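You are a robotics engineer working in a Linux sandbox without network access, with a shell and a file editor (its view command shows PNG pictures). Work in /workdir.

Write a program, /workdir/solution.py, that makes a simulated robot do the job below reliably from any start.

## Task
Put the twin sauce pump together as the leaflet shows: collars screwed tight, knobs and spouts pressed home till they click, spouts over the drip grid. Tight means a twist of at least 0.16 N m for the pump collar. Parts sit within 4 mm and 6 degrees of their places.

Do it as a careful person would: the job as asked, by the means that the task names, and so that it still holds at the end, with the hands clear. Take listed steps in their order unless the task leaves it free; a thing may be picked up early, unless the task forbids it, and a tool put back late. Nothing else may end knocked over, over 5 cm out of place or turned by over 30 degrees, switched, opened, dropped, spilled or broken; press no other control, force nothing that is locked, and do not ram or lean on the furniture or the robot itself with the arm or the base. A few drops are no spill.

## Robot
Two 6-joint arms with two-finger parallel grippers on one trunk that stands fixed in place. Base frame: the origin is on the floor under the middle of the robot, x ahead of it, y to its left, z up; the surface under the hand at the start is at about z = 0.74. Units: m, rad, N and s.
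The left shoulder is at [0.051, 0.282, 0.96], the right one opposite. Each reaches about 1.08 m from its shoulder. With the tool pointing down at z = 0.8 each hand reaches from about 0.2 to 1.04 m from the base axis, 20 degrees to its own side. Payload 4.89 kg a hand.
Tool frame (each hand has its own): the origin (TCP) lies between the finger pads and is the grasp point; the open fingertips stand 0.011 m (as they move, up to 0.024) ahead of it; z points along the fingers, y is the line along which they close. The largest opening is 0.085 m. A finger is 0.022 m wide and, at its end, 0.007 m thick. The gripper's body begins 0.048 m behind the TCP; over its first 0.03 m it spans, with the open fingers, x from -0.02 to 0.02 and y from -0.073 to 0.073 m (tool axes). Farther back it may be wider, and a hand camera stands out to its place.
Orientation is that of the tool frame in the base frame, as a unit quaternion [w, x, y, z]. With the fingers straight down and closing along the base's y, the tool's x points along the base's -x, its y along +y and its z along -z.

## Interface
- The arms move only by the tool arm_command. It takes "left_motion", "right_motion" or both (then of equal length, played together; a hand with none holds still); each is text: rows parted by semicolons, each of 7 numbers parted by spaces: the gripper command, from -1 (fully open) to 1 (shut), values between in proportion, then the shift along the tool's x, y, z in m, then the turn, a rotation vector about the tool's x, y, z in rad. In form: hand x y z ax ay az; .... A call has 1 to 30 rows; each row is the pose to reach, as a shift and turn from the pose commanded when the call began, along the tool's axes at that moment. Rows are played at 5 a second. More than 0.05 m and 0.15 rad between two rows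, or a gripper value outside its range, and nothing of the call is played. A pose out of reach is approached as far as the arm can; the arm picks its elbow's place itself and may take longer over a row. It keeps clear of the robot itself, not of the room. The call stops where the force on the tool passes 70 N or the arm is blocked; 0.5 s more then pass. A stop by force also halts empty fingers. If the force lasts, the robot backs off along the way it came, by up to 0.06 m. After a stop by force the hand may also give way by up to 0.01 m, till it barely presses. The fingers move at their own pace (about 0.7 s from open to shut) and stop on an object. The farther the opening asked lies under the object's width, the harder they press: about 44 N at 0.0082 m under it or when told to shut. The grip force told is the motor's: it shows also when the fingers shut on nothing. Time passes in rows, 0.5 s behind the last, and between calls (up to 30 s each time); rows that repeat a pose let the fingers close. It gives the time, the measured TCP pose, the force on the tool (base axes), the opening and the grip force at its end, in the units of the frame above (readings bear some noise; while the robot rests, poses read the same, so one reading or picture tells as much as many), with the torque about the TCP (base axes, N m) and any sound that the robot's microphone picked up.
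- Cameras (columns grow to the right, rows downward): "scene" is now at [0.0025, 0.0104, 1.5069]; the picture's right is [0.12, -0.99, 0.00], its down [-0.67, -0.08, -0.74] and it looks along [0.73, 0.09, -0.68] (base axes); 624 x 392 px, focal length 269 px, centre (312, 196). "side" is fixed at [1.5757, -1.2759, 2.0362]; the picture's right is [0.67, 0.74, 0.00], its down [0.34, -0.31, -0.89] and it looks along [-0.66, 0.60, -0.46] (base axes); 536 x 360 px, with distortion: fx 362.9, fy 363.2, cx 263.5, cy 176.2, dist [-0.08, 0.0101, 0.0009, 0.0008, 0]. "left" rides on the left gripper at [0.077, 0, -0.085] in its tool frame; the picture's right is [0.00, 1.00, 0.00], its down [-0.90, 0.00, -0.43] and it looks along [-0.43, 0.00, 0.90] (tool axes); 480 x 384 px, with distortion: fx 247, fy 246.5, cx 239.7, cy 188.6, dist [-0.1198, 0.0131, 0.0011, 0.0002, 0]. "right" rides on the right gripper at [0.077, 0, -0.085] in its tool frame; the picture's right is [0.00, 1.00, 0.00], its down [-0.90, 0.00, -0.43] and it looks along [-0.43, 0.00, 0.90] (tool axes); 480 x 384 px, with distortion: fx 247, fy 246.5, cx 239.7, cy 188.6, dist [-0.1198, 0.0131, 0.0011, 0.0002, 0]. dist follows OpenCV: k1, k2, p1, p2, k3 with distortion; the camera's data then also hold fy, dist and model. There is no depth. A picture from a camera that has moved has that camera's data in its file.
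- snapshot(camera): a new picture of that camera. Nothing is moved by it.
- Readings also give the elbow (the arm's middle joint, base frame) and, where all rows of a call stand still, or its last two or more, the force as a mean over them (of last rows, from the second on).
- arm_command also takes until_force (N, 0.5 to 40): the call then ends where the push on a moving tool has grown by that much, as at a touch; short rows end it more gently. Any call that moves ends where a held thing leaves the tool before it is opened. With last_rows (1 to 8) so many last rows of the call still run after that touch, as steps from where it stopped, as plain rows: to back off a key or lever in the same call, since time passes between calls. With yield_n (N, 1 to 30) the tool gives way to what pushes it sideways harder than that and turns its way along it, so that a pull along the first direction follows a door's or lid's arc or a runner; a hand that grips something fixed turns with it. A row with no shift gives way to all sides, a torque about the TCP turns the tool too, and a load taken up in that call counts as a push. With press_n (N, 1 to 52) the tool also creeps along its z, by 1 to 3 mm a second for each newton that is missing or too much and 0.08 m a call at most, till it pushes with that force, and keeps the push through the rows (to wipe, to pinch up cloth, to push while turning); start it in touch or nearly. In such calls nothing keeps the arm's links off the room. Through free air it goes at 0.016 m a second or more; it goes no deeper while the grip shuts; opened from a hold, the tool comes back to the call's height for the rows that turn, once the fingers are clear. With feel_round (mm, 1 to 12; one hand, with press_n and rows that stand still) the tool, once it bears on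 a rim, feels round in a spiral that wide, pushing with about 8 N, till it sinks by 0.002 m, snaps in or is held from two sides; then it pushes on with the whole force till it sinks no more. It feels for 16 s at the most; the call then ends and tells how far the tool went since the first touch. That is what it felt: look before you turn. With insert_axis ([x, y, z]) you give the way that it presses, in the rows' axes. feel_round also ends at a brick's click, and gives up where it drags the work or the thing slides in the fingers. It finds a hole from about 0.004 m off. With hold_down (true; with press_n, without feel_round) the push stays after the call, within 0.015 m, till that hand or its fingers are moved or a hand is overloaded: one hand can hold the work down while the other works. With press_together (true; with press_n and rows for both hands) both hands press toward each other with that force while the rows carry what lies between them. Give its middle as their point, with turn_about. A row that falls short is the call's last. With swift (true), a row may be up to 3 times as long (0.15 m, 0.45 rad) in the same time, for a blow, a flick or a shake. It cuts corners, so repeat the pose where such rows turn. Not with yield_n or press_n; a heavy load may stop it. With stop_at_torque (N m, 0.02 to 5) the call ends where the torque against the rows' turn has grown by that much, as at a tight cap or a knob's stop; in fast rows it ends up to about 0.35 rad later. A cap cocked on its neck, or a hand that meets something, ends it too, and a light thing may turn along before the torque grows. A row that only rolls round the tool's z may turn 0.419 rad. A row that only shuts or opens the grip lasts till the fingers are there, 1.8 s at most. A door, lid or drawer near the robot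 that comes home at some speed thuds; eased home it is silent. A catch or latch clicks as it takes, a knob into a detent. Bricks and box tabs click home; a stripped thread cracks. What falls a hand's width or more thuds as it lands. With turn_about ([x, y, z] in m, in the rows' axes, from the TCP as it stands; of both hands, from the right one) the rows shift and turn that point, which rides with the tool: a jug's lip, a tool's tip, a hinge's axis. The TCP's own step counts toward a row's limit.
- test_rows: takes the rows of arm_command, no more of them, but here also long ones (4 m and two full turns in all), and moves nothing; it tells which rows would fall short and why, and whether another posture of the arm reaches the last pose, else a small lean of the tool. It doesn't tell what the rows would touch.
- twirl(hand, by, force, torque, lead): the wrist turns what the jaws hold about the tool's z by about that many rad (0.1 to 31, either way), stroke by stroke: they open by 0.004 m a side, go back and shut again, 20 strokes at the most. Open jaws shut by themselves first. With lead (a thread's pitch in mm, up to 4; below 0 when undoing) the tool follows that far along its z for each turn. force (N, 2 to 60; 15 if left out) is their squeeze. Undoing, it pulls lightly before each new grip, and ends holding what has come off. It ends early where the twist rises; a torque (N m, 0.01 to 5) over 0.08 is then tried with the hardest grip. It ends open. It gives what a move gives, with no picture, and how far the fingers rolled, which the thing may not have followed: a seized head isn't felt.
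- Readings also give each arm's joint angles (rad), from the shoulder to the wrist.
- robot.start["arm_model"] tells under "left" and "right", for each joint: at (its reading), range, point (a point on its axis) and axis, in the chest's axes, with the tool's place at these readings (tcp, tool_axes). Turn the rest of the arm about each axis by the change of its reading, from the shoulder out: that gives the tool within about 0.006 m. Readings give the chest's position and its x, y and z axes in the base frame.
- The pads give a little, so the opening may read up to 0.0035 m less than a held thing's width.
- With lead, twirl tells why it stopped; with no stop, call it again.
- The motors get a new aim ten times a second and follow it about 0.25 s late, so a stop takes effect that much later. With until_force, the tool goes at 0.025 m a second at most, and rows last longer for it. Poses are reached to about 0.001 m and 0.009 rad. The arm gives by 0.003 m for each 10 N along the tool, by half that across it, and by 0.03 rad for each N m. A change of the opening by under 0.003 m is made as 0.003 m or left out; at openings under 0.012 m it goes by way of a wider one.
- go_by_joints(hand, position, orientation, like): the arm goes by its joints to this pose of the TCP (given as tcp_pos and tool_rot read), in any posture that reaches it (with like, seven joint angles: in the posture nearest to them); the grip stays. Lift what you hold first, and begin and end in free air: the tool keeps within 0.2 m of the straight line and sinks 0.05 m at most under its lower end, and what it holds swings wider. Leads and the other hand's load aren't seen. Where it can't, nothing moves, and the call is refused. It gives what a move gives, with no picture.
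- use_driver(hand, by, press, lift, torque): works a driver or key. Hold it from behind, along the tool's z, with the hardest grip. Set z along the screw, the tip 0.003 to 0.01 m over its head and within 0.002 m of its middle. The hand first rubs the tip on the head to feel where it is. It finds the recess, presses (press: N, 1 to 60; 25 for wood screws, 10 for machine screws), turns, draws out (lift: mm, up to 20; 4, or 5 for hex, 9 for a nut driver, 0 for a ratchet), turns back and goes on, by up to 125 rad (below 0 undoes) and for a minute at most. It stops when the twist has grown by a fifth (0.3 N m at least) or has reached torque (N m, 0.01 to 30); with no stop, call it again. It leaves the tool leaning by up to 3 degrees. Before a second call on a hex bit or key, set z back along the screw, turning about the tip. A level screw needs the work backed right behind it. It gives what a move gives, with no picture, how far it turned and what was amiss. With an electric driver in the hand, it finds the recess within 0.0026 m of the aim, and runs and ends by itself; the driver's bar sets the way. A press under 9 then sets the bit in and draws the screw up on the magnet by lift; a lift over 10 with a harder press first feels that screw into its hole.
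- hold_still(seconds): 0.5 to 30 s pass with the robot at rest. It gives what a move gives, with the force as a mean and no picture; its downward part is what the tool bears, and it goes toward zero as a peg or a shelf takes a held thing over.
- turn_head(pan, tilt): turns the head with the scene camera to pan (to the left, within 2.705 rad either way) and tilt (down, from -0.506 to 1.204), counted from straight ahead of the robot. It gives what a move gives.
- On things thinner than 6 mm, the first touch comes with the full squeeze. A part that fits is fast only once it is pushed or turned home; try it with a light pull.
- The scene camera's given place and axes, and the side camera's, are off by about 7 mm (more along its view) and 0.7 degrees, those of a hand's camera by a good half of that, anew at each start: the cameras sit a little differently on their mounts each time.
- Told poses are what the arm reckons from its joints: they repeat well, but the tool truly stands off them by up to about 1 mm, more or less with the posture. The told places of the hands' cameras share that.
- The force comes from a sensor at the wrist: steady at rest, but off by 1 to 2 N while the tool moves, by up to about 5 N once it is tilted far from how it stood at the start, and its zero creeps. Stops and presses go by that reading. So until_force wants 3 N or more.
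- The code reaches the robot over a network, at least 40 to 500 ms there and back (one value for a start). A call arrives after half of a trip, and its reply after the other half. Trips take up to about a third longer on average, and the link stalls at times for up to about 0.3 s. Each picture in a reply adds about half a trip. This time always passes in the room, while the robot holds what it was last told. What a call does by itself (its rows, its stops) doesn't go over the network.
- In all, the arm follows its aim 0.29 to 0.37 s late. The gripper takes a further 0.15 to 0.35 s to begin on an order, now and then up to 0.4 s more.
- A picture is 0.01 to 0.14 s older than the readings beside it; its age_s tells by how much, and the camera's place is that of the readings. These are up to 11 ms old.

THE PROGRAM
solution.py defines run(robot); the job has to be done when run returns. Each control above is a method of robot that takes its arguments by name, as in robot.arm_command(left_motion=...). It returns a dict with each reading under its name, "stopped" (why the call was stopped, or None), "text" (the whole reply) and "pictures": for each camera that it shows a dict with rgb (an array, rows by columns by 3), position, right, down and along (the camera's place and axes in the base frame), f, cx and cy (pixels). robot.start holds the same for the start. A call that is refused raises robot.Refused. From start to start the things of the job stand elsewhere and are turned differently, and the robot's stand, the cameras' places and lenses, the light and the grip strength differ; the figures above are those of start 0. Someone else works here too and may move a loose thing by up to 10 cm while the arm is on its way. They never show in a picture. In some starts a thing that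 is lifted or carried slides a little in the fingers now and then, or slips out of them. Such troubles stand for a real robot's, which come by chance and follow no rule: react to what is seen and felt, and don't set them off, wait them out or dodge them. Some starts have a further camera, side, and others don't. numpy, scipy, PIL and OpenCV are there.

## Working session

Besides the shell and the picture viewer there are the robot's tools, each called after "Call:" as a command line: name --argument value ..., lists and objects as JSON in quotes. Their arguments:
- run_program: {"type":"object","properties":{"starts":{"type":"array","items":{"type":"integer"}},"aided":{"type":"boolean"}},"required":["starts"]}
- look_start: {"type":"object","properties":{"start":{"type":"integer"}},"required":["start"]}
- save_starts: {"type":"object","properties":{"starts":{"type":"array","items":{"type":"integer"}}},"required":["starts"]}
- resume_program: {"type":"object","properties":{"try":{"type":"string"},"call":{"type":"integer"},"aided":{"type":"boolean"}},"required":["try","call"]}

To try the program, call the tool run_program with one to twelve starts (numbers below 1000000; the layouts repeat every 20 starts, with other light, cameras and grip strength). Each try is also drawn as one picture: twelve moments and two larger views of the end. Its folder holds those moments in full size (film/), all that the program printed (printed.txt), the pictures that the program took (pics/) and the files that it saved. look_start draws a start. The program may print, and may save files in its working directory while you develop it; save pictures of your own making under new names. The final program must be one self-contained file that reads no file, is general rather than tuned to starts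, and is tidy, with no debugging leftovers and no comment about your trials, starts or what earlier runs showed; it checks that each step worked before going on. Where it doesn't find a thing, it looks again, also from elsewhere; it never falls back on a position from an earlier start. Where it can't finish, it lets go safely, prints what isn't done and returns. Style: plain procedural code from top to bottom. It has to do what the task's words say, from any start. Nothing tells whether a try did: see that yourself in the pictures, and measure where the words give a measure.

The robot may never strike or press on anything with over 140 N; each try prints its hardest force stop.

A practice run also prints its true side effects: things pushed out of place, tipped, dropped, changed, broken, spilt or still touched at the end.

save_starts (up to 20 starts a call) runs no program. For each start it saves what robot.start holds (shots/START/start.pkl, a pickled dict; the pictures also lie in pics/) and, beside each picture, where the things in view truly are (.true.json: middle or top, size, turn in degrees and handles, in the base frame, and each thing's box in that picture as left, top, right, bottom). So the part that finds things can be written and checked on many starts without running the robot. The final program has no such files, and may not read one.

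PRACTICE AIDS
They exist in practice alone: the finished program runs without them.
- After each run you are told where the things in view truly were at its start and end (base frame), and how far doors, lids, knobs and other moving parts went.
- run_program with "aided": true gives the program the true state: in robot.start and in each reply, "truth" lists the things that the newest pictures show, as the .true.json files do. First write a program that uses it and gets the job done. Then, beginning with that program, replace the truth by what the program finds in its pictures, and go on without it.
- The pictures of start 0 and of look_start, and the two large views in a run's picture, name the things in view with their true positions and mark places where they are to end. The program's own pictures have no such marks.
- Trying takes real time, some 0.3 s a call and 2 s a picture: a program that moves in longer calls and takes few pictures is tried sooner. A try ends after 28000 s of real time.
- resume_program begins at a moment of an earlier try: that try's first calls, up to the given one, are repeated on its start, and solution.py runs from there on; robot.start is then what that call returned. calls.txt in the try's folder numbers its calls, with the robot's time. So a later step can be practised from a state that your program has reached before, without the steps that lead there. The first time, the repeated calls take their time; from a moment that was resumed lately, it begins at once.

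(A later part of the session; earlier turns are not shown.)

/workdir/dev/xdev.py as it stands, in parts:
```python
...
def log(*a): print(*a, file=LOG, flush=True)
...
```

Call:
run_program --starts '[0,1,2,3,4,5]' --aided true

```text
start 0: the program ran to its end; ended at 2614 s after 1270 calls; force stops 0; side effects: none; picture: runs/026_start0/film.png
truly, at the start (base frame, m): sauce pump station middle [0.957, 0.061, 0.815], turned -90.0 degrees; pump cylinder middle [0.91, 0.44, 0.788], turned -90.0 degrees; valve ball middle [0.75, 0.355, 0.753], turned -90.0 degrees; pump spring middle [0.83, 0.44, 0.766], turned -90.0 degrees; pump plunger middle [0.91, 0.355, 0.791], turned -90.0 degrees; portion ring middle [0.75, 0.44, 0.751], turned -90.0 degrees; ketchup sign middle [0.75, 0.27, 0.765], turned -90.0 degrees; pump cylinder middle [0.91, -0.17, 0.788], turned -90.0 degrees; valve ball middle [0.75, -0.255, 0.753], turned -90.0 degrees; pump spring middle [0.83, -0.17, 0.766], turned -90.0 degrees; pump plunger middle [0.91, -0.255, 0.791], turned -90.0 degrees; portion ring middle [0.75, -0.17, 0.751], turned -90.0 degrees; mustard sign middle [0.75, -0.34, 0.765], turned -90.0 degrees; drip pan middle [0.685, 0.355, 0.754], turned -90.0 degrees; drip grid middle [0.685, -0.255, 0.76], turned -90.0 degrees; pump collar middle [0.83, 0.355, 0.752], turned -90.0 degrees
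truly, at the end (base frame, m): sauce pump station middle [0.951, 0.062, 0.815], turned -90.0 degrees; pump cylinder middle [1.0, 0.127, 0.848], turned -90.0 degrees; pump spring middle [1.001, 0.126, 0.83], turned -88.0 degrees; pump plunger middle [1.001, 0.127, 0.9], turned -89.0 degrees; portion ring middle [1.0, 0.127, 0.903], turned -90.0 degrees; ketchup sign middle [1.047, 0.127, 0.896], turned -90.0 degrees; pump cylinder middle [1.001, -0.003, 0.848], turned -90.0 degrees; valve ball middle [0.792, -0.132, 0.753], turned 76.0 degrees; pump spring middle [0.83, -0.17, 0.766], turned -90.0 degrees; pump plunger middle [0.91, -0.255, 0.791], turned -90.0 degrees; portion ring middle [0.75, -0.17, 0.751], turned -90.0 degrees; mustard sign middle [1.046, -0.002, 0.896], turned -90.0 degrees; drip pan middle [0.884, 0.063, 0.764], turned -90.0 degrees; drip grid middle [0.885, 0.062, 0.774], turned -90.0 degrees; pump collar middle [1.0, 0.127, 0.888], turned -83.0 degrees; red pump knob middle [1.001, 0.127, 0.95], turned -90.0 degrees
search left pan
not seated right ball
search right ball
search right ball
search right ball
search right ball
search right ball
search right ball
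search right ball
search right ball
drop right ball FAILED the right ball could not be brought to its place
not seated left plunger
search left plunger
drop left plunger ok 100
slide right sign [ 0.   0.  -5.6]
search right spout
search right spout
search right spout
search right spout
search right spout
search right spout
search right spout
search right spout
drop right spout FAILED the right spout could not be brought to its place
All parts are fitted.

start 1: the program ran to its end; ended at 2043 s after 1042 calls; force stops 0; side effects: none; picture: runs/026_start1/film.png
truly, at the start (base frame, m): sauce pump station middle [0.92, 0.049, 0.815], turned -93.0 degrees; pump cylinder middle [0.91, 0.44, 0.788], turned -90.0 degrees; valve ball middle [0.75, 0.355, 0.753], turned -90.0 degrees; pump spring middle [0.83, 0.44, 0.766], turned -90.0 degrees; pump plunger middle [0.91, 0.355, 0.791], turned -90.0 degrees; portion ring middle [0.75, 0.44, 0.751], turned -90.0 degrees; ketchup sign middle [0.75, 0.27, 0.765], turned -90.0 degrees; pump cylinder middle [0.91, -0.173, 0.788], turned -91.0 degrees; valve ball middle [0.75, -0.257, 0.753], turned -91.0 degrees; pump spring middle [0.83, -0.173, 0.766], turned -91.0 degrees; pump plunger middle [0.91, -0.258, 0.791], turned -91.0 degrees; portion ring middle [0.75, -0.172, 0.751], turned -91.0 degrees; mustard sign middle [0.749, -0.342, 0.765], turned -91.0 degrees; drip pan middle [0.685, 0.355, 0.754], turned -90.0 degrees; drip grid middle [0.685, -0.256, 0.76], turned -91.0 degrees; pump collar middle [0.83, 0.355, 0.752], turned -90.0 degrees
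truly, at the end (base frame, m): sauce pump station middle [0.915, 0.052, 0.815], turned -92.0 degrees; pump cylinder middle [0.968, 0.115, 0.848], turned -93.0 degrees; pump spring middle [0.969, 0.114, 0.83], turned -45.0 degrees; pump plunger middle [0.968, 0.115, 0.9], turned -91.0 degrees; portion ring middle [0.968, 0.115, 0.903], turned -94.0 degrees; ketchup sign middle [1.014, 0.114, 0.896], turned -92.0 degrees; pump cylinder middle [0.963, -0.015, 0.848], turned -92.0 degrees; pump spring middle [0.834, -0.137, 0.762], turned -42.0 degrees; pump plunger middle [0.91, -0.258, 0.791], turned -90.0 degrees; portion ring middle [0.75, -0.172, 0.751], turned -90.0 degrees; mustard sign middle [1.009, -0.017, 0.896], turned -92.0 degrees; drip pan middle [0.848, 0.054, 0.764], turned -92.0 degrees; drip grid middle [0.848, 0.054, 0.774], turned -91.0 degrees; pump collar middle [0.967, 0.115, 0.888], turned -86.0 degrees; red pump knob middle [0.968, 0.115, 0.95], turned -92.0 degrees; pump spout middle [0.879, 0.117, 0.916], turned -91.0 degrees
search left pan
drop left pan ok 126
not seated left spring
search left spring
drop left spring ok 260
not seated right spring
search right spring
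search right spring
search right spring
search right spring
search right spring
search right spring
search right spring
search right spring
drop right spring FAILED the right spring could not be brought to its place
not seated left ring
search left ring
drop left ring ok 154
not seated right sign
search right sign
drop right sign ok 141
All parts are fitted.

start 2: the program ran to its end; ended at 4646 s after 1816 calls; force stops 2, the hardest at 91 N; side effects: pump cylinder on the floor; picture: runs/026_start2/film.png
truly, at the start (base frame, m): sauce pump station middle [0.888, 0.058, 0.815], turned -95.0 degrees; pump cylinder middle [0.899, 0.448, 0.788], turned -87.0 degrees; valve ball middle [0.744, 0.354, 0.753], turned -87.0 degrees; pump spring middle [0.819, 0.443, 0.766], turned -87.0 degrees; pump plunger middle [0.904, 0.363, 0.791], turned -87.0 degrees; portion ring middle [0.739, 0.439, 0.751], turned -87.0 degrees; ketchup sign middle [0.748, 0.269, 0.765], turned -87.0 degrees; pump cylinder middle [0.905, -0.171, 0.788], turned -87.0 degrees; valve ball middle [0.749, -0.263, 0.753], turned -87.0 degrees; pump spring middle [0.825, -0.175, 0.766], turned -87.0 degrees; pump plunger middle [0.909, -0.256, 0.791], turned -87.0 degrees; portion ring middle [0.745, -0.179, 0.751], turned -87.0 degrees; mustard sign middle [0.753, -0.348, 0.765], turned -87.0 degrees; drip pan middle [0.679, 0.351, 0.754], turned -87.0 degrees; drip grid middle [0.684, -0.266, 0.76], turned -87.0 degrees; pump collar middle [0.824, 0.358, 0.752], turned -87.0 degrees
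truly, at the end (base frame, m): sauce pump station middle [0.882, 0.055, 0.815], turned -91.0 degrees; pump cylinder middle [0.951, 0.665, 0.02], turned 176.0 degrees; pump spring middle [0.819, 0.443, 0.766], turned -87.0 degrees; pump plunger middle [0.904, 0.363, 0.791], turned -87.0 degrees; portion ring middle [0.739, 0.439, 0.751], turned -87.0 degrees; ketchup sign middle [0.981, 0.117, 0.896], turned -91.0 degrees; pump cylinder middle [0.93, -0.011, 0.848], turned -89.0 degrees; pump spring middle [0.93, -0.011, 0.83], turned -78.0 degrees; pump plunger middle [0.931, -0.011, 0.9], turned -94.0 degrees; portion ring middle [0.931, -0.01, 0.903], turned -95.0 degrees; mustard sign middle [0.976, -0.012, 0.896], turned -91.0 degrees; drip pan middle [0.815, 0.056, 0.764], turned -91.0 degrees; drip grid middle [0.816, 0.056, 0.774], turned -91.0 degrees; pump collar middle [0.824, 0.358, 0.752], turned -87.0 degrees; red pump knob middle [0.805, 0.272, 0.756], turned -87.0 degrees; pump spout middle [0.887, 0.277, 0.793], turned -87.0 degrees
search left pan
drop left pan ok 145
not seated left cylinder
search left cylinder
search left cylinder
search left cylinder
search left cylinder
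search left cylinder
search left cylinder
search left cylinder
search left cylinder
drop left cylinder FAILED the left cylinder could not be brought to its place
not seated right cylinder
search right cylinder
drop right cylinder ok 127
not seated right spring
search right spring
drop right spring ok 124
search left spout
search left spout
search left spout
search left spout
search left spout
search left spout
search left spout
search left spout
drop left spout FAILED the left spout could not be brought to its place
All parts are fitted.

start 3: the program ran to its end; ended at 5004 s after 2342 calls; force stops 4, the hardest at 93 N; side effects: none; picture: runs/026_start3/film.png
truly, at the start (base frame, m): sauce pump station middle [0.893, 0.06, 0.815], turned -95.0 degrees; pump cylinder middle [0.91, 0.44, 0.788], turned -90.0 degrees; valve ball middle [0.75, 0.355, 0.753], turned -90.0 degrees; pump spring middle [0.83, 0.44, 0.766], turned -90.0 degrees; pump plunger middle [0.91, 0.355, 0.791], turned -90.0 degrees; portion ring middle [0.75, 0.44, 0.751], turned -90.0 degrees; ketchup sign middle [0.75, 0.27, 0.765], turned -90.0 degrees; pump cylinder middle [0.91, -0.17, 0.788], turned -90.0 degrees; valve ball middle [0.75, -0.255, 0.753], turned -90.0 degrees; pump spring middle [0.83, -0.17, 0.766], turned -90.0 degrees; pump plunger middle [0.91, -0.255, 0.791], turned -90.0 degrees; portion ring middle [0.75, -0.17, 0.751], turned -90.0 degrees; mustard sign middle [0.75, -0.34, 0.765], turned -90.0 degrees; drip pan middle [0.685, 0.355, 0.754], turned -90.0 degrees; drip grid middle [0.685, -0.255, 0.76], turned -90.0 degrees; pump collar middle [0.83, 0.355, 0.752], turned -90.0 degrees
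truly, at the end (base frame, m): sauce pump station middle [0.888, 0.062, 0.815], turned -89.0 degrees; pump cylinder middle [0.937, 0.128, 0.848], turned -92.0 degrees; pump spring middle [0.831, 0.441, 0.766], turned -90.0 degrees; pump plunger middle [0.936, 0.124, 0.873], turned -92.0 degrees; portion ring middle [0.751, 0.441, 0.751], turned -90.0 degrees; pump cylinder middle [0.939, -0.003, 0.848], turned -103.0 degrees; pump spring middle [0.938, -0.004, 0.83], turned -99.0 degrees; pump plunger middle [0.94, -0.002, 0.9], turned -81.0 degrees; portion ring middle [0.939, -0.002, 0.903], turned -93.0 degrees; mustard sign middle [0.985, -0.001, 0.896], turned -89.0 degrees; drip pan middle [0.819, 0.059, 0.764], turned -89.0 degrees; drip grid middle [0.818, 0.06, 0.774], turned -88.0 degrees; pump collar middle [0.826, 0.361, 0.752], turned -91.0 degrees; red pump knob middle [0.806, 0.27, 0.756], turned -90.0 degrees; pump spout middle [0.882, 0.293, 0.75], turned 172.0 degrees; pump collar middle [0.94, -0.002, 0.888], turned -81.0 degrees
not seated left cylinder
search left cylinder
drop left cylinder ok 108
drop left spring ok 33
not seated left plunger
search left plunger
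search left plunger
search left plunger
search left plunger
SLIP call 722 [array([ 836.3,  139.4, 1029. ])] stopped in row 5 (left hand): 
search left plunger
search left plunger
search left plunger
search left plunger
drop left plunger FAILED the left plunger could not be brought to its place
put back right plunger
not seated right plunger
search right plunger
search right collar
drop right collar ok 166
search right knob
put back right knob
search right knob
drop right knob ok 253
not seated left sign
search left sign
search left sign
not seated left sign
search left sign
search left sign
search left sign
search left sign
search left sign
search left sign
drop left sign FAILED the left sign could not be brought to its place
not seated right sign
search right sign
drop right sign ok 128
search left spout
search left spout
search left spout
search left spout
search left spout
search left spout
search left spout
search left spout
drop left spout FAILED the left spout could not be brought to its place
All parts are fitted.

start 4: the program ran to its end; ended at 3719 s after 1661 calls; force stops 2, the hardest at 88 N; side effects: none; picture: runs/026_start4/film.png
truly, at the start (base frame, m): sauce pump station middle [0.957, 0.048, 0.815], turned -92.0 degrees; pump cylinder middle [0.912, 0.439, 0.788], turned -90.0 degrees; valve ball middle [0.752, 0.354, 0.753], turned -90.0 degrees; pump spring middle [0.832, 0.439, 0.766], turned -90.0 degrees; pump plunger middle [0.912, 0.354, 0.791], turned -90.0 degrees; portion ring middle [0.752, 0.439, 0.751], turned -90.0 degrees; ketchup sign middle [0.753, 0.269, 0.765], turned -90.0 degrees; pump cylinder middle [0.91, -0.17, 0.788], turned -90.0 degrees; valve ball middle [0.75, -0.255, 0.753],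 turned -90.0 degrees; pump spring middle [0.83, -0.17, 0.766], turned -90.0 degrees; pump plunger middle [0.91, -0.255, 0.791], turned -90.0 degrees; portion ring middle [0.75, -0.17, 0.751], turned -90.0 degrees; mustard sign middle [0.75, -0.34, 0.765], turned -90.0 degrees; drip pan middle [0.687, 0.354, 0.754], turned -90.0 degrees; drip grid middle [0.685, -0.255, 0.76], turned -90.0 degrees; pump collar middle [0.832, 0.354, 0.752], turned -90.0 degrees
truly, at the end (base frame, m): sauce pump station middle [0.952, 0.05, 0.815], turned -89.0 degrees; pump plunger middle [1.001, 0.115, 0.9], turned -89.0 degrees; portion ring middle [1.0, 0.115, 0.903], turned -89.0 degrees; ketchup sign middle [1.046, 0.116, 0.896], turned -89.0 degrees; pump plunger middle [1.003, -0.015, 0.9], turned -89.0 degrees; portion ring middle [1.002, -0.014, 0.903], turned -89.0 degrees; mustard sign middle [1.048, -0.014, 0.896], turned -89.0 degrees; drip pan middle [0.885, 0.049, 0.764], turned -89.0 degrees; drip grid middle [0.884, 0.049, 0.774], turned -89.0 degrees; pump collar middle [1.001, 0.115, 0.888], turned -89.0 degrees; red pump knob middle [1.001, 0.115, 0.95], turned -96.0 degrees; pump spout middle [0.892, 0.269, 0.785], turned -90.0 degrees; pump collar middle [1.003, -0.015, 0.888], turned -81.0 degrees; yellow pump knob middle [1.003, -0.015, 0.95], turned -89.0 degrees; pump spout middle [0.915, -0.016, 0.916], turned -89.0 degrees; pump parts tray middle [0.795, -0.255, 0.759], turned -90.0 degrees
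search left pan
slide left pan [ 0.  0. -4.]
drop left pan ok 298
search right grid
drop right grid ok 111
not seated left ball
search left ball
drop left ball ok 216
search left spring
not seated left spring
search left spring
drop left spring ok 142
search right collar
drop right collar ok 163
search right knob
drop right knob ok 111
not seated right sign
search right sign
search right sign
drop right sign ok 258
search left spout
search left spout
search left spout
search left spout
search left spout
search left spout
search left spout
search left spout
drop left spout FAILED the left spout could not be brought to its place
All parts are fitted.

start 5: the program ran to its end; ended at 4268 s after 1784 calls; force stops 0; side effects: none; picture: runs/026_start5/film.png
truly, at the start (base frame, m): sauce pump station middle [0.947, 0.061, 0.815], turned -93.0 degrees; pump cylinder middle [0.91, 0.44, 0.788], turned -90.0 degrees; valve ball middle [0.75, 0.355, 0.753], turned -90.0 degrees; pump spring middle [0.83, 0.44, 0.766], turned -90.0 degrees; pump plunger middle [0.91, 0.355, 0.791], turned -90.0 degrees; portion ring middle [0.75, 0.44, 0.751], turned -90.0 degrees; ketchup sign middle [0.75, 0.27, 0.765], turned -90.0 degrees; pump cylinder middle [0.91, -0.17, 0.788], turned -90.0 degrees; valve ball middle [0.75, -0.255, 0.753], turned -90.0 degrees; pump spring middle [0.83, -0.17, 0.766], turned -90.0 degrees; pump plunger middle [0.91, -0.255, 0.791], turned -90.0 degrees; portion ring middle [0.75, -0.17, 0.751], turned -90.0 degrees; mustard sign middle [0.75, -0.34, 0.765], turned -90.0 degrees; drip pan middle [0.685, 0.355, 0.754], turned -90.0 degrees; drip grid middle [0.685, -0.255, 0.76], turned -90.0 degrees; pump collar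 middle [0.83, 0.355, 0.752], turned -90.0 degrees
truly, at the end (base frame, m): sauce pump station middle [0.943, 0.061, 0.815], turned -92.0 degrees; pump cylinder middle [0.995, 0.123, 0.848], turned 121.0 degrees; pump spring middle [0.797, 0.471, 0.762], turned -137.0 degrees; pump plunger middle [0.911, 0.351, 0.791], turned -89.0 degrees; portion ring middle [0.75, 0.434, 0.751], turned -90.0 degrees; ketchup sign middle [1.041, 0.122, 0.896], turned -92.0 degrees; pump cylinder middle [0.992, -0.006, 0.848], turned -92.0 degrees; pump spring middle [0.992, -0.008, 0.83], turned -77.0 degrees; pump plunger middle [0.991, -0.006, 0.9], turned -92.0 degrees; portion ring middle [0.991, -0.006, 0.903], turned -77.0 degrees; mustard sign middle [1.037, -0.007, 0.896], turned -92.0 degrees; drip pan middle [0.876, 0.062, 0.764], turned -92.0 degrees; drip grid middle [0.877, 0.063, 0.774], turned -92.0 degrees; pump collar middle [0.831, 0.35, 0.752], turned -90.0 degrees; red pump knob middle [0.808, 0.265, 0.756], turned -90.0 degrees; pump spout middle [0.949, 0.067, 0.881], turned 73.0 degrees
not seated left cylinder
search left cylinder
search left cylinder
search left cylinder
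drop left cylinder ok 294
search left ball
not seated left spring
search left spring
search left spring
search left spring
search left spring
search left spring
search left spring
search left spring
search left spring
drop left spring FAILED the left spring could not be brought to its place
not seated right plunger
search right plunger
drop right plunger ok 157
not seated right ring
search right ring
drop right ring ok 159
search left spout
search left spout
search left spout
search left spout
search left spout
search left spout
search left spout
search left spout
drop left spout FAILED the left spout could not be brought to its place
All parts are fitted.
```

```bash
cd /workdir/dev; cat > lq.sh <<'E'
# usage: lq.sh run_dir "hand name" [lines]
sed -n "/^STEP $2/,/^FAILED\|^END/p" /workdir/runs/$1/log.txt | awk 'NR>1 && /^STEP/{exit} {print}' | sed -n '/DROPPED\|SEARCH/,$p' | grep -v "look v\|^  File\|^Traceback\|~~\|\^^\|overview\|locate station" | sed -e "s/stopped in row [0-9]* ([a-z ]*): /STOP /" -e "s/{'until_force': \([0-9]\)}/uf\1/" -e "s/'insert_axis': \[[^]]*\]//" | tr -s ' ' | cut -c1-${W:-165} | head -${3:-40}
E
sh lq.sh 026_start0 "right ball" 34; echo ------; sh lq.sh 026_start1 "right spring" 34
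```

```text
 DROPPED at [789. -51.2 946.8]
 locate tray 0.008 [790.6 -10.7 807.7] [0. 0. 0.] s 0.20 m 0.20 n 28 | true [0.74, 0.049, 0.815] yaw -90.0 tilt 0 z [0.74, 0.891]
 locate tray 0.005 [789.4 -16.2 807.7] [0. 0. 0.] s 0.65 m 0.65 n 45 | true [0.74, 0.049, 0.815] yaw -90.0 tilt 0 z [0.74, 0.891]
 SEATED right ball False
 SEARCH right ball True
 locate ball 0.15 [ 792.1 -134.7 744. ] [0. 0. 0.3] s 0.38 m 0.41 n 126 | true [0.792, -0.132, 0.753] yaw 78.0 tilt 100 z [0.742, 0.765]
 FREE ball spot [ 750. -255.5 742. ] 4 mid [ 750. -255.7 743.4] tilt 12 s 0.00 n 160 | true [0.792, -0.132, 0.753] yaw 78.0 tilt 100 z [0.742, 0.765]
 CHANGED [[793.7, -130.1, 742.0], [836.1, 2.5, 874.5], [921.4, 47.6, 742.0]]
 CHANGED [[672.2, 48.9, 757.0], [978.4, -177.2, 742.0], [800.3, -21.3, 874.5]]
 FREE ball spot [ 793.7 -130.1 742. ] 3 mid [ 792.5 -134.5 756.6] tilt 6 s 0.41 n 120 | true [0.792, -0.132, 0.753] yaw 78.0 tilt 100 z [0.742, 0.765]
 FREE ball spot [836.1 2.5 874.5] 4 mid [838.6 5.9 876.9] tilt 16 s 0.35 n 129 | true [0.789, 0.114, 0.816] yaw 24.0 tilt 41 z [0.802, 0.83]
 FREE ball spot [921.4 47.6 742. ] 1 mid [911.6 52.3 748.9] tilt 13 s 0.05 n 40 | true [0.789, 0.114, 0.816] yaw 24.0 tilt 41 z [0.802, 0.83]
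 FREE ball spot [672.2 48.9 757. ] 4 mid [657. 42.5 770.1] tilt 6 s 0.31 n 160 | true [0.789, 0.114, 0.816] yaw 24.0 tilt 41 z [0.802, 0.83]
 FREE ball spot [ 978.4 -177.2 742. ] 4 mid [ 957.8 -195.5 758.7] tilt 8 s 0.13 n 137 | true [0.792, -0.132, 0.753] yaw 78.0 tilt 100 z [0.742, 0.765]
 FREE ball spot [800.3 -21.3 874.5] 4 mid [782. -12. 893.4] tilt 13 s 0.16 n 160 | true [0.789, 0.114, 0.816] yaw 24.0 tilt 41 z [0.802, 0.83]
 plan [ 792.5 -134.5 750.1] yaw 1.57 lean 0.0 slant 0.0 merit 3.0
 locate ball 0.008 [ 793.6 -133.7 744.6] [0. 0. 0.] s 0.48 m 0.48 n 40 | true [0.792, -0.132, 0.753] yaw 78.0 tilt 100 z [0.742, 0.765]
 plan [ 793.6 -133.7 750.1] yaw 1.57 lean 0.0 slant 0.0 merit 5.4
 424 right uf5 [ 793.8 -134.2 812.3] F [0.1, 1.1, -0.1] o 0.0372 g 0.1 
 locate ball 0.008 [ 792.4 -131.4 744.6] [0. 0. 0.] s 0.41 m 0.48 n 40 | true [0.792, -0.132, 0.753] yaw 78.0 tilt 100 z [0.742, 0.765]
 plan [ 792.4 -131.4 750.1] yaw 1.57 lean 0.0 slant 0.0 merit 7.0
 427 right uf5 [ 793.1 -130.8 790.4] F [0.0, 0.7, 0.5] o 0.0372 g 0.1 STOP the force on the tool changed by as much as was asked; the commanded pose now l 
 take None
 SEARCH right ball True
 locate ball 0.15 [ 792.5 -134.7 744. ] [0. 0. 0.3] s 0.40 m 0.42 n 120 | true [0.792, -0.132, 0.753] yaw 78.0 tilt 100 z [0.742, 0.765]
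 FREE ball spot [ 792.4 -131.4 742. ] 3 mid [ 792.5 -134.7 756.1] tilt 9 s 0.40 n 120 | true [0.792, -0.132, 0.753] yaw 78.0 tilt 100 z [0.742, 0.765]
 plan [ 792.5 -134.7 749.6] yaw 1.57 lean 0.0 slant 0.0 merit 2.8
 locate ball 0.008 [ 794. -132.9 744.1] [0. 0. 0.] s 0.44 m 0.46 n 40 | true [0.792, -0.132, 0.753] yaw 78.0 tilt 100 z [0.742, 0.765]
 plan [ 794. -132.9 749.6] yaw 1.57 lean 0.0 slant 0.0 merit 6.2
 450 right uf5 [ 794.1 -132.6 811.1] F [-0.2, 1.1, -0.3] o 0.0372 g 0.1 
 locate ball 0.008 [ 792.7 -131.5 744.1] [0. 0. 0.] s 0.38 m 0.46 n 40 | true [0.792, -0.132, 0.753] yaw 78.0 tilt 100 z [0.742, 0.765]
 plan [ 792.7 -131.5 749.6] yaw 1.57 lean 0.0 slant 0.0 merit 6.5
 453 right uf5 [ 792.7 -131.2 790.5] F [-0.6, 0.3, 0.9] o 0.0372 g 0.1 STOP the force on the tool changed by as much as was asked; the commanded pose now l 
 take None
------
 DROPPED at [ 830.2 -172.1 967.8]
 locate tray 0.008 [788.5 -13.5 808.8] [0. 0. 0.] s 0.56 m 0.56 n 28 | true [0.738, 0.048, 0.815] yaw -92.0 tilt 0 z [0.74, 0.891]
 locate tray 0.005 [785.3 -18.4 808.8] [0. 0. 0.] s 0.54 m 0.54 n 45 | true [0.738, 0.048, 0.815] yaw -92.0 tilt 0 z [0.74, 0.891]
 SEATED right spring False
 SEARCH right spring True
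 locate spring 0.15 [ 685. -106.7 744. ] [ 0. 0. -0.2] s 0.14 m 0.14 n 72 | true [0.834, -0.137, 0.762] yaw -42.0 tilt 77 z [0.74, 0.784]
 FREE spring spot [ 831.4 -171.6 742. ] 4 mid [ 834.5 -139.2 758.2] tilt 73 s 0.28 n 442 | true [0.834, -0.137, 0.762] yaw -42.0 tilt 77 z [0.74, 0.784]
 CHANGED [[838.2, -132.8, 742.0], [831.9, -94.5, 742.0], [673.3, -456.3, 742.0]]
 CHANGED [[669.8, 9.6, 757.0], [672.6, 105.7, 757.0], [786.7, -17.4, 874.5]]
 FREE spring spot [ 838.2 -132.8 742. ] 3 mid [ 833.3 -136.6 760.9] tilt 80 s 0.30 n 326 | true [0.834, -0.137, 0.762] yaw -42.0 tilt 77 z [0.74, 0.784]
 FREE spring spot [831.9 -94.5 742. ] 3 mid [ 833.5 -134.6 759.7] tilt 47 s 0.24 n 342 | true [0.834, -0.137, 0.762] yaw -42.0 tilt 77 z [0.74, 0.784]
 FREE spring spot [ 673.3 -456.3 742. ] 4 mid [ 706.2 -414.7 752.4] tilt 74 s 0.04 n 356 | true [0.834, -0.137, 0.762] yaw -42.0 tilt 77 z [0.74, 0.784]
 FREE spring spot [669.8 9.6 757. ] 4 mid [668.7 -19.6 776.1] tilt 77 s 0.47 n 401 | true [0.793, 0.11, 0.83] yaw -46.0 tilt 0 z [0.808, 0.853]
 plan [670.1 -22.7 764.8] yaw -0.09 lean -1.7 slant 0.27 merit -9.1
 locate spring 0.008 [689.2 -26.4 781.1] [ -3.6 -102.7 -0. ] s 0.35 m 0.41 n 114 | true [0.793, 0.11, 0.83] yaw -46.0 tilt 0 z [0.808, 0.853]
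 plan [670.1 -22.7 764.8] yaw -0.09 lean -1.7 slant 0.27 merit -9.0
 509 right uf5 [668.2 -16.2 845. ] F [1.4, 0.5, 0.1] o 0.0464 g 0.0 
 locate spring 0.008 [690.2 -20.2 781.1] [ -3.6 -102.7 -0. ] s 0.30 m 0.38 n 115 | true [0.793, 0.11, 0.83] yaw -46.0 tilt 0 z [0.808, 0.853]
 plan [669.7 -22.5 764.8] yaw -0.09 lean -1.7 slant 0.27 merit -8.9
 512 right uf5 [668.3 -16.4 799.2] F [1.0, 0.1, 1.5] o 0.0464 g 0.0 STOP the force on the tool changed by as much as was asked; the commanded pose now 
 take None
 SEARCH right spring True
 locate spring 0.15 [659.1 -18.6 744. ] [ 0. 0. -0.2] s 0.23 m 0.30 n 278 | true [0.793, 0.11, 0.83] yaw -46.0 tilt 0 z [0.808, 0.853]
 FREE spring spot [660.6 -19.2 757. ] 4 mid [669. -18.9 773.3] tilt 74 s 0.46 n 440 | true [0.793, 0.11, 0.83] yaw -46.0 tilt 0 z [0.808, 0.853]
 plan [671.9 -21.9 762.9] yaw -0.1 lean -1.6 slant 0.35 merit -12.0
 locate spring 0.008 [691.3 -20.3 779.3] [ -3.3 -105.5 -0. ] s 0.33 m 0.39 n 116 | true [0.793, 0.11, 0.83] yaw -46.0 tilt 0 z [0.808, 0.853]
 plan [671.7 -22.8 761.9] yaw -0.1 lean -1.7 slant 0.29 merit -11.9
 535 right uf5 [669. -16.2 842.2] F [1.2, 0.8, -0.3] o 0.0464 g 0.0 
 locate spring 0.008 [691.5 -20.3 779.3] [ -3.3 -105.5 -0. ] s 0.30 m 0.35 n 115 | true [0.793, 0.11, 0.83] yaw -46.0 tilt 0 z [0.808, 0.853]
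 plan [671.8 -22.8 761.9] yaw -0.1 lean -1.7 slant 0.29 merit -11.9
 538 right uf5 [669.1 -16.2 799.8] F [0.7, -0.2, 1.2] o 0.0464 g 0.1 STOP the force on the tool changed by as much as was asked; the commanded pose now 
 take None
 SEARCH right spring True
 locate spring 0.15 [659.5 -18.5 744. ] [ 0. 0. -0.2] s 0.23 m 0.31 n 281 | true [0.793, 0.11, 0.83] yaw -46.0 tilt 0 z [0.808, 0.853]
```

```bash
cd /workdir/runs; grep -n "force on the tool\|blocked\|overload" 026_start*/log.txt | grep -v "until_force" | cut -c1-260
```

```text
026_start2/log.txt:321:     642 left {} [ 668.  -188.2  988.5] F [3.0, 7.9, -1.8] o 0.0844 g 0.0 stopped in row 7 (left hand): the force on the tool passed its limit at 91 N (the readings are from after the  
026_start2/log.txt:363:     733 left {} [ 650.3 -207.2  989.8] F [2.3, 6.2, -1.3] o 0.0847 g 0.1 stopped in row 7 (left hand): the force on the tool passed its limit at 73 N (the readings are from after the  
026_start3/log.txt:345:     594 left {} [ 650.8 -183.3  986.2] F [-2.0, 8.2, -1.0] o 0.0844 g 0.1 stopped in row 19 (right hand): the force on the tool passed its limit at 86 N (the readings are from after th 
026_start3/log.txt:348:     601 left {} [ 652.6 -203.4  989.7] F [-2.2, 8.8, -1.6] o 0.0841 g 0.0 stopped in row 7 (right hand): the force on the tool passed its limit at 91 N (the readings are from after the 
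026_start3/log.txt:350:     603 left {} [ 607.3 -231.8  986.2] F [-10.3, -3.4, 0.6] o 0.0851 g 1.4 stopped in row 6 (right hand): the force on the tool passed its limit at 93 N (the readings are from after the 
026_start3/log.txt:399:     700 left {} [ 646.8 -250.6  967. ] F [0.0, 4.4, -4.2] o 0.0844 g 0.1 stopped in row 6 (right hand): the force on the tool passed its limit at 71 N (the readings are from after the 
026_start3/log.txt:814:     1508 left {} [ 709.9 -194.1  945.4] F [1.1, 0.2, 0.6] o 0.0851 g 0.0 stopped in row 5 (left hand): the arm was blocked (hand on the other arm); the commanded pose is now the measu 
026_start4/log.txt:760:     1345 left {} [ 665.9 -183.6  988.4] F [4.8, 10.6, -1.0] o 0.084 g 0.1 stopped in row 6 (left hand): the force on the tool passed its limit at 88 N (the readings are from after the  
026_start4/log.txt:845:     1511 left {} [ 654.2 -203.6  990.3] F [3.6, 8.7, 1.2] o 0.0843 g 0.1 stopped in row 7 (left hand): the force on the tool passed its limit at 84 N (the readings are from after the  
```

```bash
cd /workdir/dev; cat > lq.sh <<'E'
# usage: lq.sh run_dir "hand name" [lines]
sed -n "/^STEP $2/,/^FAILED\|^END/p" /workdir/runs/$1/log.txt | awk 'NR>1 && /^STEP/{exit} {print}' | sed -n '/DROPPED\|SEARCH/,$p' | grep -v "look v\|^  File\|^Traceback\|~~\|\^^\|overview\|locate station\|locate tray\| 0.15 \[" | grep -v "uf5.*[0-9]  $\|'until_force': 5}.* g [0-9.]*  $" | awk '/plan/{p=$0;next} {if(p&&/take|STOP|stopped/){print p;p=""} print}' | sed -e "s/stopped in row [0-9]* ([a-z ]*): .*/STOP /" -e "s/{'until_force': \([0-9]\)}/uf\1/" -e "s/'insert_axis': \[[^]]*\]//" -e "s/ z \[.*//" -e "s/FREE [a-z]* spot/FREE/" | tr -s ' ' | cut -c1-${W:-150} | head -${3:-40}
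E
for c in "0 right" "2 left" "3 left" "4 left" "5 left"; do set -- $c; echo "== $c"; sh lq.sh 026_start$1 "$2 spout" 24; done
```

```text
== 0 right
 DROPPED at [ 912.5 -340.4 995.8]
 SEARCH right spout True
 FREE [ 889.1 -339.8 742. ] 4 mid [ 906. -331.5 752.6] tilt 93 s 0.33 n 546 | true [0.701, 0.114, 0.916] yaw -90.0 tilt 0
 locate spout 0.008 [ 956.9 -324.2 755.6] [-83.9 -48.2 44. ] s 0.37 m 0.37 n 132 | true [0.701, 0.114, 0.916] yaw -90.0 tilt 0
 locate spout 0.008 [ 957.4 -322. 755.6] [-83.7 -48.6 44.5] s 0.14 m 0.37 n 120 | true [0.701, 0.114, 0.916] yaw -90.0 tilt 0
 plan [ 919.8 -301.6 746.5] yaw 2.6 lean 1.4 slant 0.23 merit 8.6
 take [44.2 0.3 26. ] o 0.012 [-17.5 3.6 147.9]
 SETDOWN 1.4
 915 right uf5 [713.6 -16.4 936. ] F [-0.1, 0.1, -0.5] o 0.012 g 44.3 STOP 
 foot [ -7.8 -64.8 148.5]
 916 right {'press_n': 8, , 'feel_round': 7} [716.9 -15.7 922. ] F [1.2, 3.0, 7.3] o 0.012 g 43.5 ['the right tool went since the first touch: [0.0036
 foot [ -3.5 -64.9 134.9]
 SEARCH right spout True
 FREE [735.5 5. 874.5] 4 mid [729.7 16.1 908.6] tilt 3 s 0.30 n 526 
 CHANGED [[748.0, 43.4, 874.5], [641.7, 57.3, 757.0], [830.6, -8.9, 874.5]]
 CHANGED [[680.3, 30.7, 757.0], [674.5, 118.2, 757.0], [781.2, 93.3, 874.5]]
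 FREE [748. 43.4 874.5] 4 mid [728.3 17.6 909.7] tilt 4 s 0.31 n 524 
 FREE [703.5 -35. 744.1] 4 mid [683.8 -13.6 757.2] tilt 90 s 0.31 n 565 
 FREE [641.7 57.3 757. ] 4 mid [677.1 55.7 731.6] tilt 100 s 0.35 n 571 
 FREE [830.6 -8.9 874.5] 4 mid [809.2 -16.9 883.1] tilt 97 s 0.18 n 515 
 FREE [731.6 -16. 876.5] 4 mid [728. 19.7 915.5] tilt 10 s 0.31 n 518 
 FREE [680.3 30.7 757. ] 4 mid [669.6 42.9 751.2] tilt 96 s 0.41 n 583 
 FREE [674.5 118.2 757. ] 4 mid [670.9 120.1 746.6] tilt 90 s 0.39 n 545 | true [0.701, 0.114, 0.916] yaw -90.0 tilt 0
 FREE [781.2 93.3 874.5] 4 mid [784.1 109.6 879.4] tilt 70 s 0.14 n 414 
== 2 left
 DROPPED at [911.2 277.8 879.9]
 take [-5.5 -0.4 81. ] o 0.0 [0. 0. 2.3]
 SEARCH left spout True
 FREE [887.2 277.1 742. ] 4 mid [887.2 276.6 789.5] tilt 1 s 0.22 n 519 
 CHANGED [[703.4, 72.0, 757.0], [1084.3, 447.5, 742.0], [826.0, 443.0, 742.0]]
 CHANGED [[793.2, 35.3, 874.5], [671.6, 60.5, 757.0], [669.6, -29.6, 757.0]]
 FREE [703.4 72. 757. ] 4 mid [682.9 70.9 760.8] tilt 88 s 0.32 n 566 
 FREE [798.5 433.4 744. ] 4 mid [793.9 466.4 758.8] tilt 81 s 0.13 n 551 
 FREE [1084.3 447.5 742. ] 4 mid [1075.4 466.1 754.6] tilt 34 s 0.03 n 366 | true [0.887, 0.277, 0.793] yaw -87.0 tilt 2
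 FREE [826. 443. 742.] 4 mid [845.3 470.1 750.6] tilt 91 s 0.14 n 544 
 FREE [732.7 109.8 877.4] 4 mid [757.8 138.6 876.9] tilt 93 s 0.26 n 544 
 FREE [793.2 35.3 874.5] 4 mid [807.5 50.1 929.4] tilt 8 s 0.13 n 443 
 FREE [671.6 60.5 757. ] 4 mid [670. 44.5 747. ] tilt 89 s 0.42 n 560 | true [0.887, 0.277, 0.793] yaw -87.0 tilt 2
 FREE [669.6 -29.6 757. ] 4 mid [668.7 -13.8 742.7] tilt 92 s 0.39 n 582 | true [0.887, 0.277, 0.793] yaw -87.0 tilt 2
 locate spout 0.008 [637.2 0.8 750.1] [ -8.2 -123. -124.8] s 0.43 m 0.43 n 146 | true [0.887, 0.277, 0.793] yaw -87.0 tilt 2
 plan [636.7 43.1 743.4] yaw 1.56 lean 1.2 slant 0.38 merit -8.9
 1530 left uf5 [640.2 52.4 811.2] F [1.5, -0.5, -0.1] o 0.0296 g 0.1 STOP 
 take None
 SEARCH left spout True
 FREE [658.6 51.3 757. ] 4 mid [670.5 45. 745.5] tilt 89 s 0.37 n 558 | true [0.887, 0.277, 0.793] yaw -87.0 tilt 2
 locate spout 0.008 [641.6 -0.8 745.1] [ -1.8 -125.3 -128.6] s 0.43 m 0.43 n 145 | true [0.887, 0.277, 0.793] yaw -87.0 tilt 2
 plan [641.9 43. 743.7] yaw 1.56 lean 1.1 slant 0.45 merit -7.9
 1551 left uf5 [642.8 54.4 815.2] F [1.7, -0.5, 0.2] o 0.0303 g 0.4 STOP 
 take None
== 3 left
 DROPPED at [905.4 269.8 967.6]
 SEARCH left spout True
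 FREE [890.5 269.8 742. ] 4 mid [883.4 292.6 747.2] tilt 88 s 0.26 n 534 | true [0.882, 0.293, 0.75] yaw 172.0 tilt 90
 CHANGED [[869.2, 306.7, 742.0], [908.6, 84.0, 742.0], [842.8, 210.7, 742.0]]
 CHANGED [[685.3, 21.9, 757.0], [789.8, 60.4, 874.5], [675.8, 131.1, 757.0]]
 FREE [869.2 306.7 742. ] 4 mid [885.6 290.4 749.7] tilt 90 s 0.27 n 534 | true [0.882, 0.293, 0.75] yaw 172.0 tilt 90
 FREE [779.2 134.6 744. ] 4 mid [767.3 112.1 791.4] tilt 63 s 0.13 n 493 | true [0.882, 0.293, 0.75] yaw 172.0 tilt 90
 FREE [908.6 84. 742. ] 4 mid [884.1 107.8 779.7] tilt 7 s 0.11 n 506 | true [0.882, 0.293, 0.75] yaw 172.0 tilt 90
 FREE [842.8 210.7 742. ] 3 mid [825.3 213.7 770.3] tilt 20 s 0.19 n 348 | true [0.882, 0.293, 0.75] yaw 172.0 tilt 90
 FREE [725.5 120.2 877. ] 4 mid [745.6 150.9 871.7] tilt 90 s 0.22 n 545 | true [0.882, 0.293, 0.75] yaw 172.0 tilt 90
 FREE [685.3 21.9 757. ] 4 mid [660.9 40.1 748. ] tilt 96 s 0.33 n 547 | true [0.882, 0.293, 0.75] yaw 172.0 tilt 90
 FREE [789.8 60.4 874.5] 4 mid [811.5 95. 886.9] tilt 35 s 0.17 n 530 | true [0.882, 0.293, 0.75] yaw 172.0 tilt 90
 FREE [675.8 131.1 757. ] 4 mid [659.3 126.9 748.3] tilt 94 s 0.31 n 557 | true [0.882, 0.293, 0.75] yaw 172.0 tilt 90
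 locate spout 0.008 [633.9 80.5 755.2] [ 6.6 -130.2 117.7] s 0.36 m 0.36 n 158 | true [0.882, 0.293, 0.75] yaw 172.0 tilt 90
 plan [632.6 38.5 740.7] yaw -1.57 lean 1.4 slant 0.29 merit -7.8
 1945 left uf5 [635.7 31.6 813.6] F [-0.2, 1.0, 0.3] o 0.0295 g 0.1 STOP 
 take None
 SEARCH left spout True
 FREE [654.5 30.2 757. ] 4 mid [663.9 4.1 750.7] tilt 87 s 0.35 n 582 | true [0.882, 0.293, 0.75] yaw 172.0 tilt 90
 locate spout 0.008 [633.8 50.6 748. ] [ -0.9 122.6 -129.9] s 0.39 m 0.39 n 158 | true [0.882, 0.293, 0.75] yaw 172.0 tilt 90
 locate spout 0.008 [634.2 46.6 748.1] [ -1.2 122.5 -129.8] s 0.13 m 0.36 n 130 | true [0.882, 0.293, 0.75] yaw 172.0 tilt 90
 plan [ 6.342e+02 -6.000e-01 7.429e+02] yaw -1.55 lean 1.4 slant 0.11 merit -4.9
 1969 left uf5 [634.1 -3.7 794.4] F [-0.9, 0.7, 1.3] o 0.0304 g 0.1 STOP 
 take None
== 4 left
 SEARCH left spout False
 FREE [892.7 267.3 742. ] 4 mid [892.2 268.8 781.4] tilt 1 s 0.20 n 517 | true [0.892, 0.269, 0.785] yaw -90.0 tilt 1
 CHANGED [[647.9, 126.6, 757.0], [1084.4, 461.7, 742.0], [702.3, 75.0, 757.0]]
 CHANGED [[796.5, 37.6, 874.5], [674.2, 24.7, 757.0], [675.6, 119.8, 757.0]]
 FREE [647.9 126.6 757. ] 4 mid [667.8 109.8 746.3] tilt 92 s 0.32 n 582 | true [0.892, 0.269, 0.785] yaw -90.0 tilt 1
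 FREE [922.1 269.4 743.9] 4 mid [893. 271.1 784.6] tilt 7 s 0.19 n 524 | true [0.892, 0.269, 0.785] yaw -90.0 tilt 1
 FREE [1084.4 461.7 742. ] 4 mid [1048.7 502.8 769.7] tilt 72 s 0.03 n 445 | true [0.892, 0.269, 0.785] yaw -90.0 tilt 1
 FREE [702.3 75. 757. ] 4 mid [677.1 52.3 766.7] tilt 98 s 0.29 n 600 | true [0.892, 0.269, 0.785] yaw -90.0 tilt 1
 FREE [729.8 114.7 877.5] 4 mid [754. 145.2 878.4] tilt 93 s 0.23 n 543 | true [0.892, 0.269, 0.785] yaw -90.0 tilt 1
 FREE [796.5 37.6 874.5] 4 mid [823.9 40.7 907.7] tilt 32 s 0.16 n 467 | true [0.892, 0.269, 0.785] yaw -90.0 tilt 1
 FREE [674.2 24.7 757. ] 4 mid [669.3 19.3 749.4] tilt 95 s 0.34 n 582 | true [0.892, 0.269, 0.785] yaw -90.0 tilt 1
 FREE [675.6 119.8 757. ] 4 mid [670. 106.4 759.1] tilt 85 s 0.32 n 570 | true [0.892, 0.269, 0.785] yaw -90.0 tilt 1
 locate spout 0.008 [639.1 68. 750.1] [ 4.1 129.1 -118.5] s 0.39 m 0.39 n 158 | true [0.892, 0.269, 0.785] yaw -90.0 tilt 1
 locate spout 0.008 [641. 64.6 750.1] [ 4.8 129.4 -118.8] s 0.16 m 0.31 n 121 | true [0.892, 0.269, 0.785] yaw -90.0 tilt 1
 plan [639.9 15.1 742.3] yaw -1.56 lean 1.4 slant 0.27 merit -6.6
 1172 left uf5 [638.1 8.8 794.3] F [0.5, 0.5, 1.8] o 0.0303 g 0.5 STOP 
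 take None
 SEARCH left spout False
 FREE [660.6 8.7 757. ] 4 mid [668.7 -13.4 750.5] tilt 97 s 0.36 n 583 | true [0.892, 0.269, 0.785] yaw -90.0 tilt 1
 locate spout 0.008 [641. -47.9 756.5] [ -1.5 -133.1 -118. ] s 0.37 m 0.37 n 158 | true [0.892, 0.269, 0.785] yaw -90.0 tilt 1
 locate spout 0.008 [640.6 -49.3 756.5] [ -2.7 -133.6 -118.5] s 0.00 m 0.37 n 105 | true [0.892, 0.269, 0.785] yaw -90.0 tilt 1
 plan [640. -5.6 743.1] yaw 1.58 lean 1.4 slant 0.29 merit -5.8
 1196 left uf5 [641.1 1.4 797.3] F [0.4, 0.5, 1.1] o 0.03 g 0.1 STOP 
 take None
== 5 left
 DROPPED at [766.7 271.6 997.7]
 SEARCH left spout True
 FREE [889.9 268.1 742. ] 4 mid [916.5 237.3 766.9] tilt 84 s 0.16 n 607 | true [0.742, 0.201, 0.762] yaw -33.0 tilt 95
 CHANGED [[735.3, 214.3, 742.0], [1084.9, 447.6, 742.0], [847.4, 206.0, 742.0]]
 CHANGED [[791.9, 59.3, 874.5], [673.5, 58.0, 757.0], [729.1, 207.5, 742.0]]
 FREE [735.3 214.3 742. ] 3 mid [743. 200.9 759.2] tilt 86 s 0.31 n 378 | true [0.742, 0.201, 0.762] yaw -33.0 tilt 95
 FREE [1084.9 447.6 742. ] 4 mid [1040.4 450.1 795.6] tilt 28 s 0.04 n 291 | true [0.742, 0.201, 0.762] yaw -33.0 tilt 95
 FREE [847.4 206. 742. ] 3 mid [855.7 208.4 785.1] tilt 12 s 0.21 n 385 
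 FREE [733.5 113.9 877.5] 4 mid [756.8 142.8 870.1] tilt 90 s 0.23 n 547 | true [0.742, 0.201, 0.762] yaw -33.0 tilt 95
 FREE [791.9 59.3 874.5] 4 mid [809.1 82.2 909.7] tilt 25 s 0.14 n 529 | true [0.742, 0.201, 0.762] yaw -33.0 tilt 95
 FREE [673.5 58. 757. ] 4 mid [668.5 19. 751.8] tilt 87 s 0.34 n 582 | true [0.742, 0.201, 0.762] yaw -33.0 tilt 95
 locate spout 0.008 [647.4 68.6 747.1] [ 6.7 122. -129.6] s 0.33 m 0.33 n 145 | true [0.742, 0.201, 0.762] yaw -33.0 tilt 95
 locate spout 0.008 [648.7 65.6 747.1] [ 7.2 122.2 -129.8] s 0.04 m 0.28 n 124 | true [0.742, 0.201, 0.762] yaw -33.0 tilt 95
 plan [639. 15.7 743.2] yaw -1.6 lean 1.4 slant 0.14 merit -4.8
 1169 left uf5 [637.2 12.9 794.2] F [-0.8, -0.8, 0.3] o 0.03 g 0.2 STOP 
 take None
 SEARCH left spout True
 FREE [659.3 8.7 757. ] 4 mid [667.6 -12.5 745. ] tilt 85 s 0.33 n 556 | true [0.742, 0.201, 0.762] yaw -33.0 tilt 95
 locate spout 0.008 [640.4 -51.2 747.3] [ -11.2 -114.7 -125.9] s 0.37 m 0.37 n 146 | true [0.742, 0.201, 0.762] yaw -33.0 tilt 95
 plan [638.3 -10.8 743.4] yaw 1.6 lean 1.0 slant 0.51 merit -12.6
 1190 left uf5 [6.425e+02 6.000e-01 8.361e+02] F [-2.8, 0.6, 1.1] o 0.03 g 0.1 STOP 
 take None
 SEARCH left spout True
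 FREE [ 6.604e+02 -1.000e-01 7.570e+02] 4 mid [668.2 -13.1 750.1] tilt 85 s 0.29 n 558 | true [0.742, 0.201, 0.762] yaw -33.0 tilt 95
```

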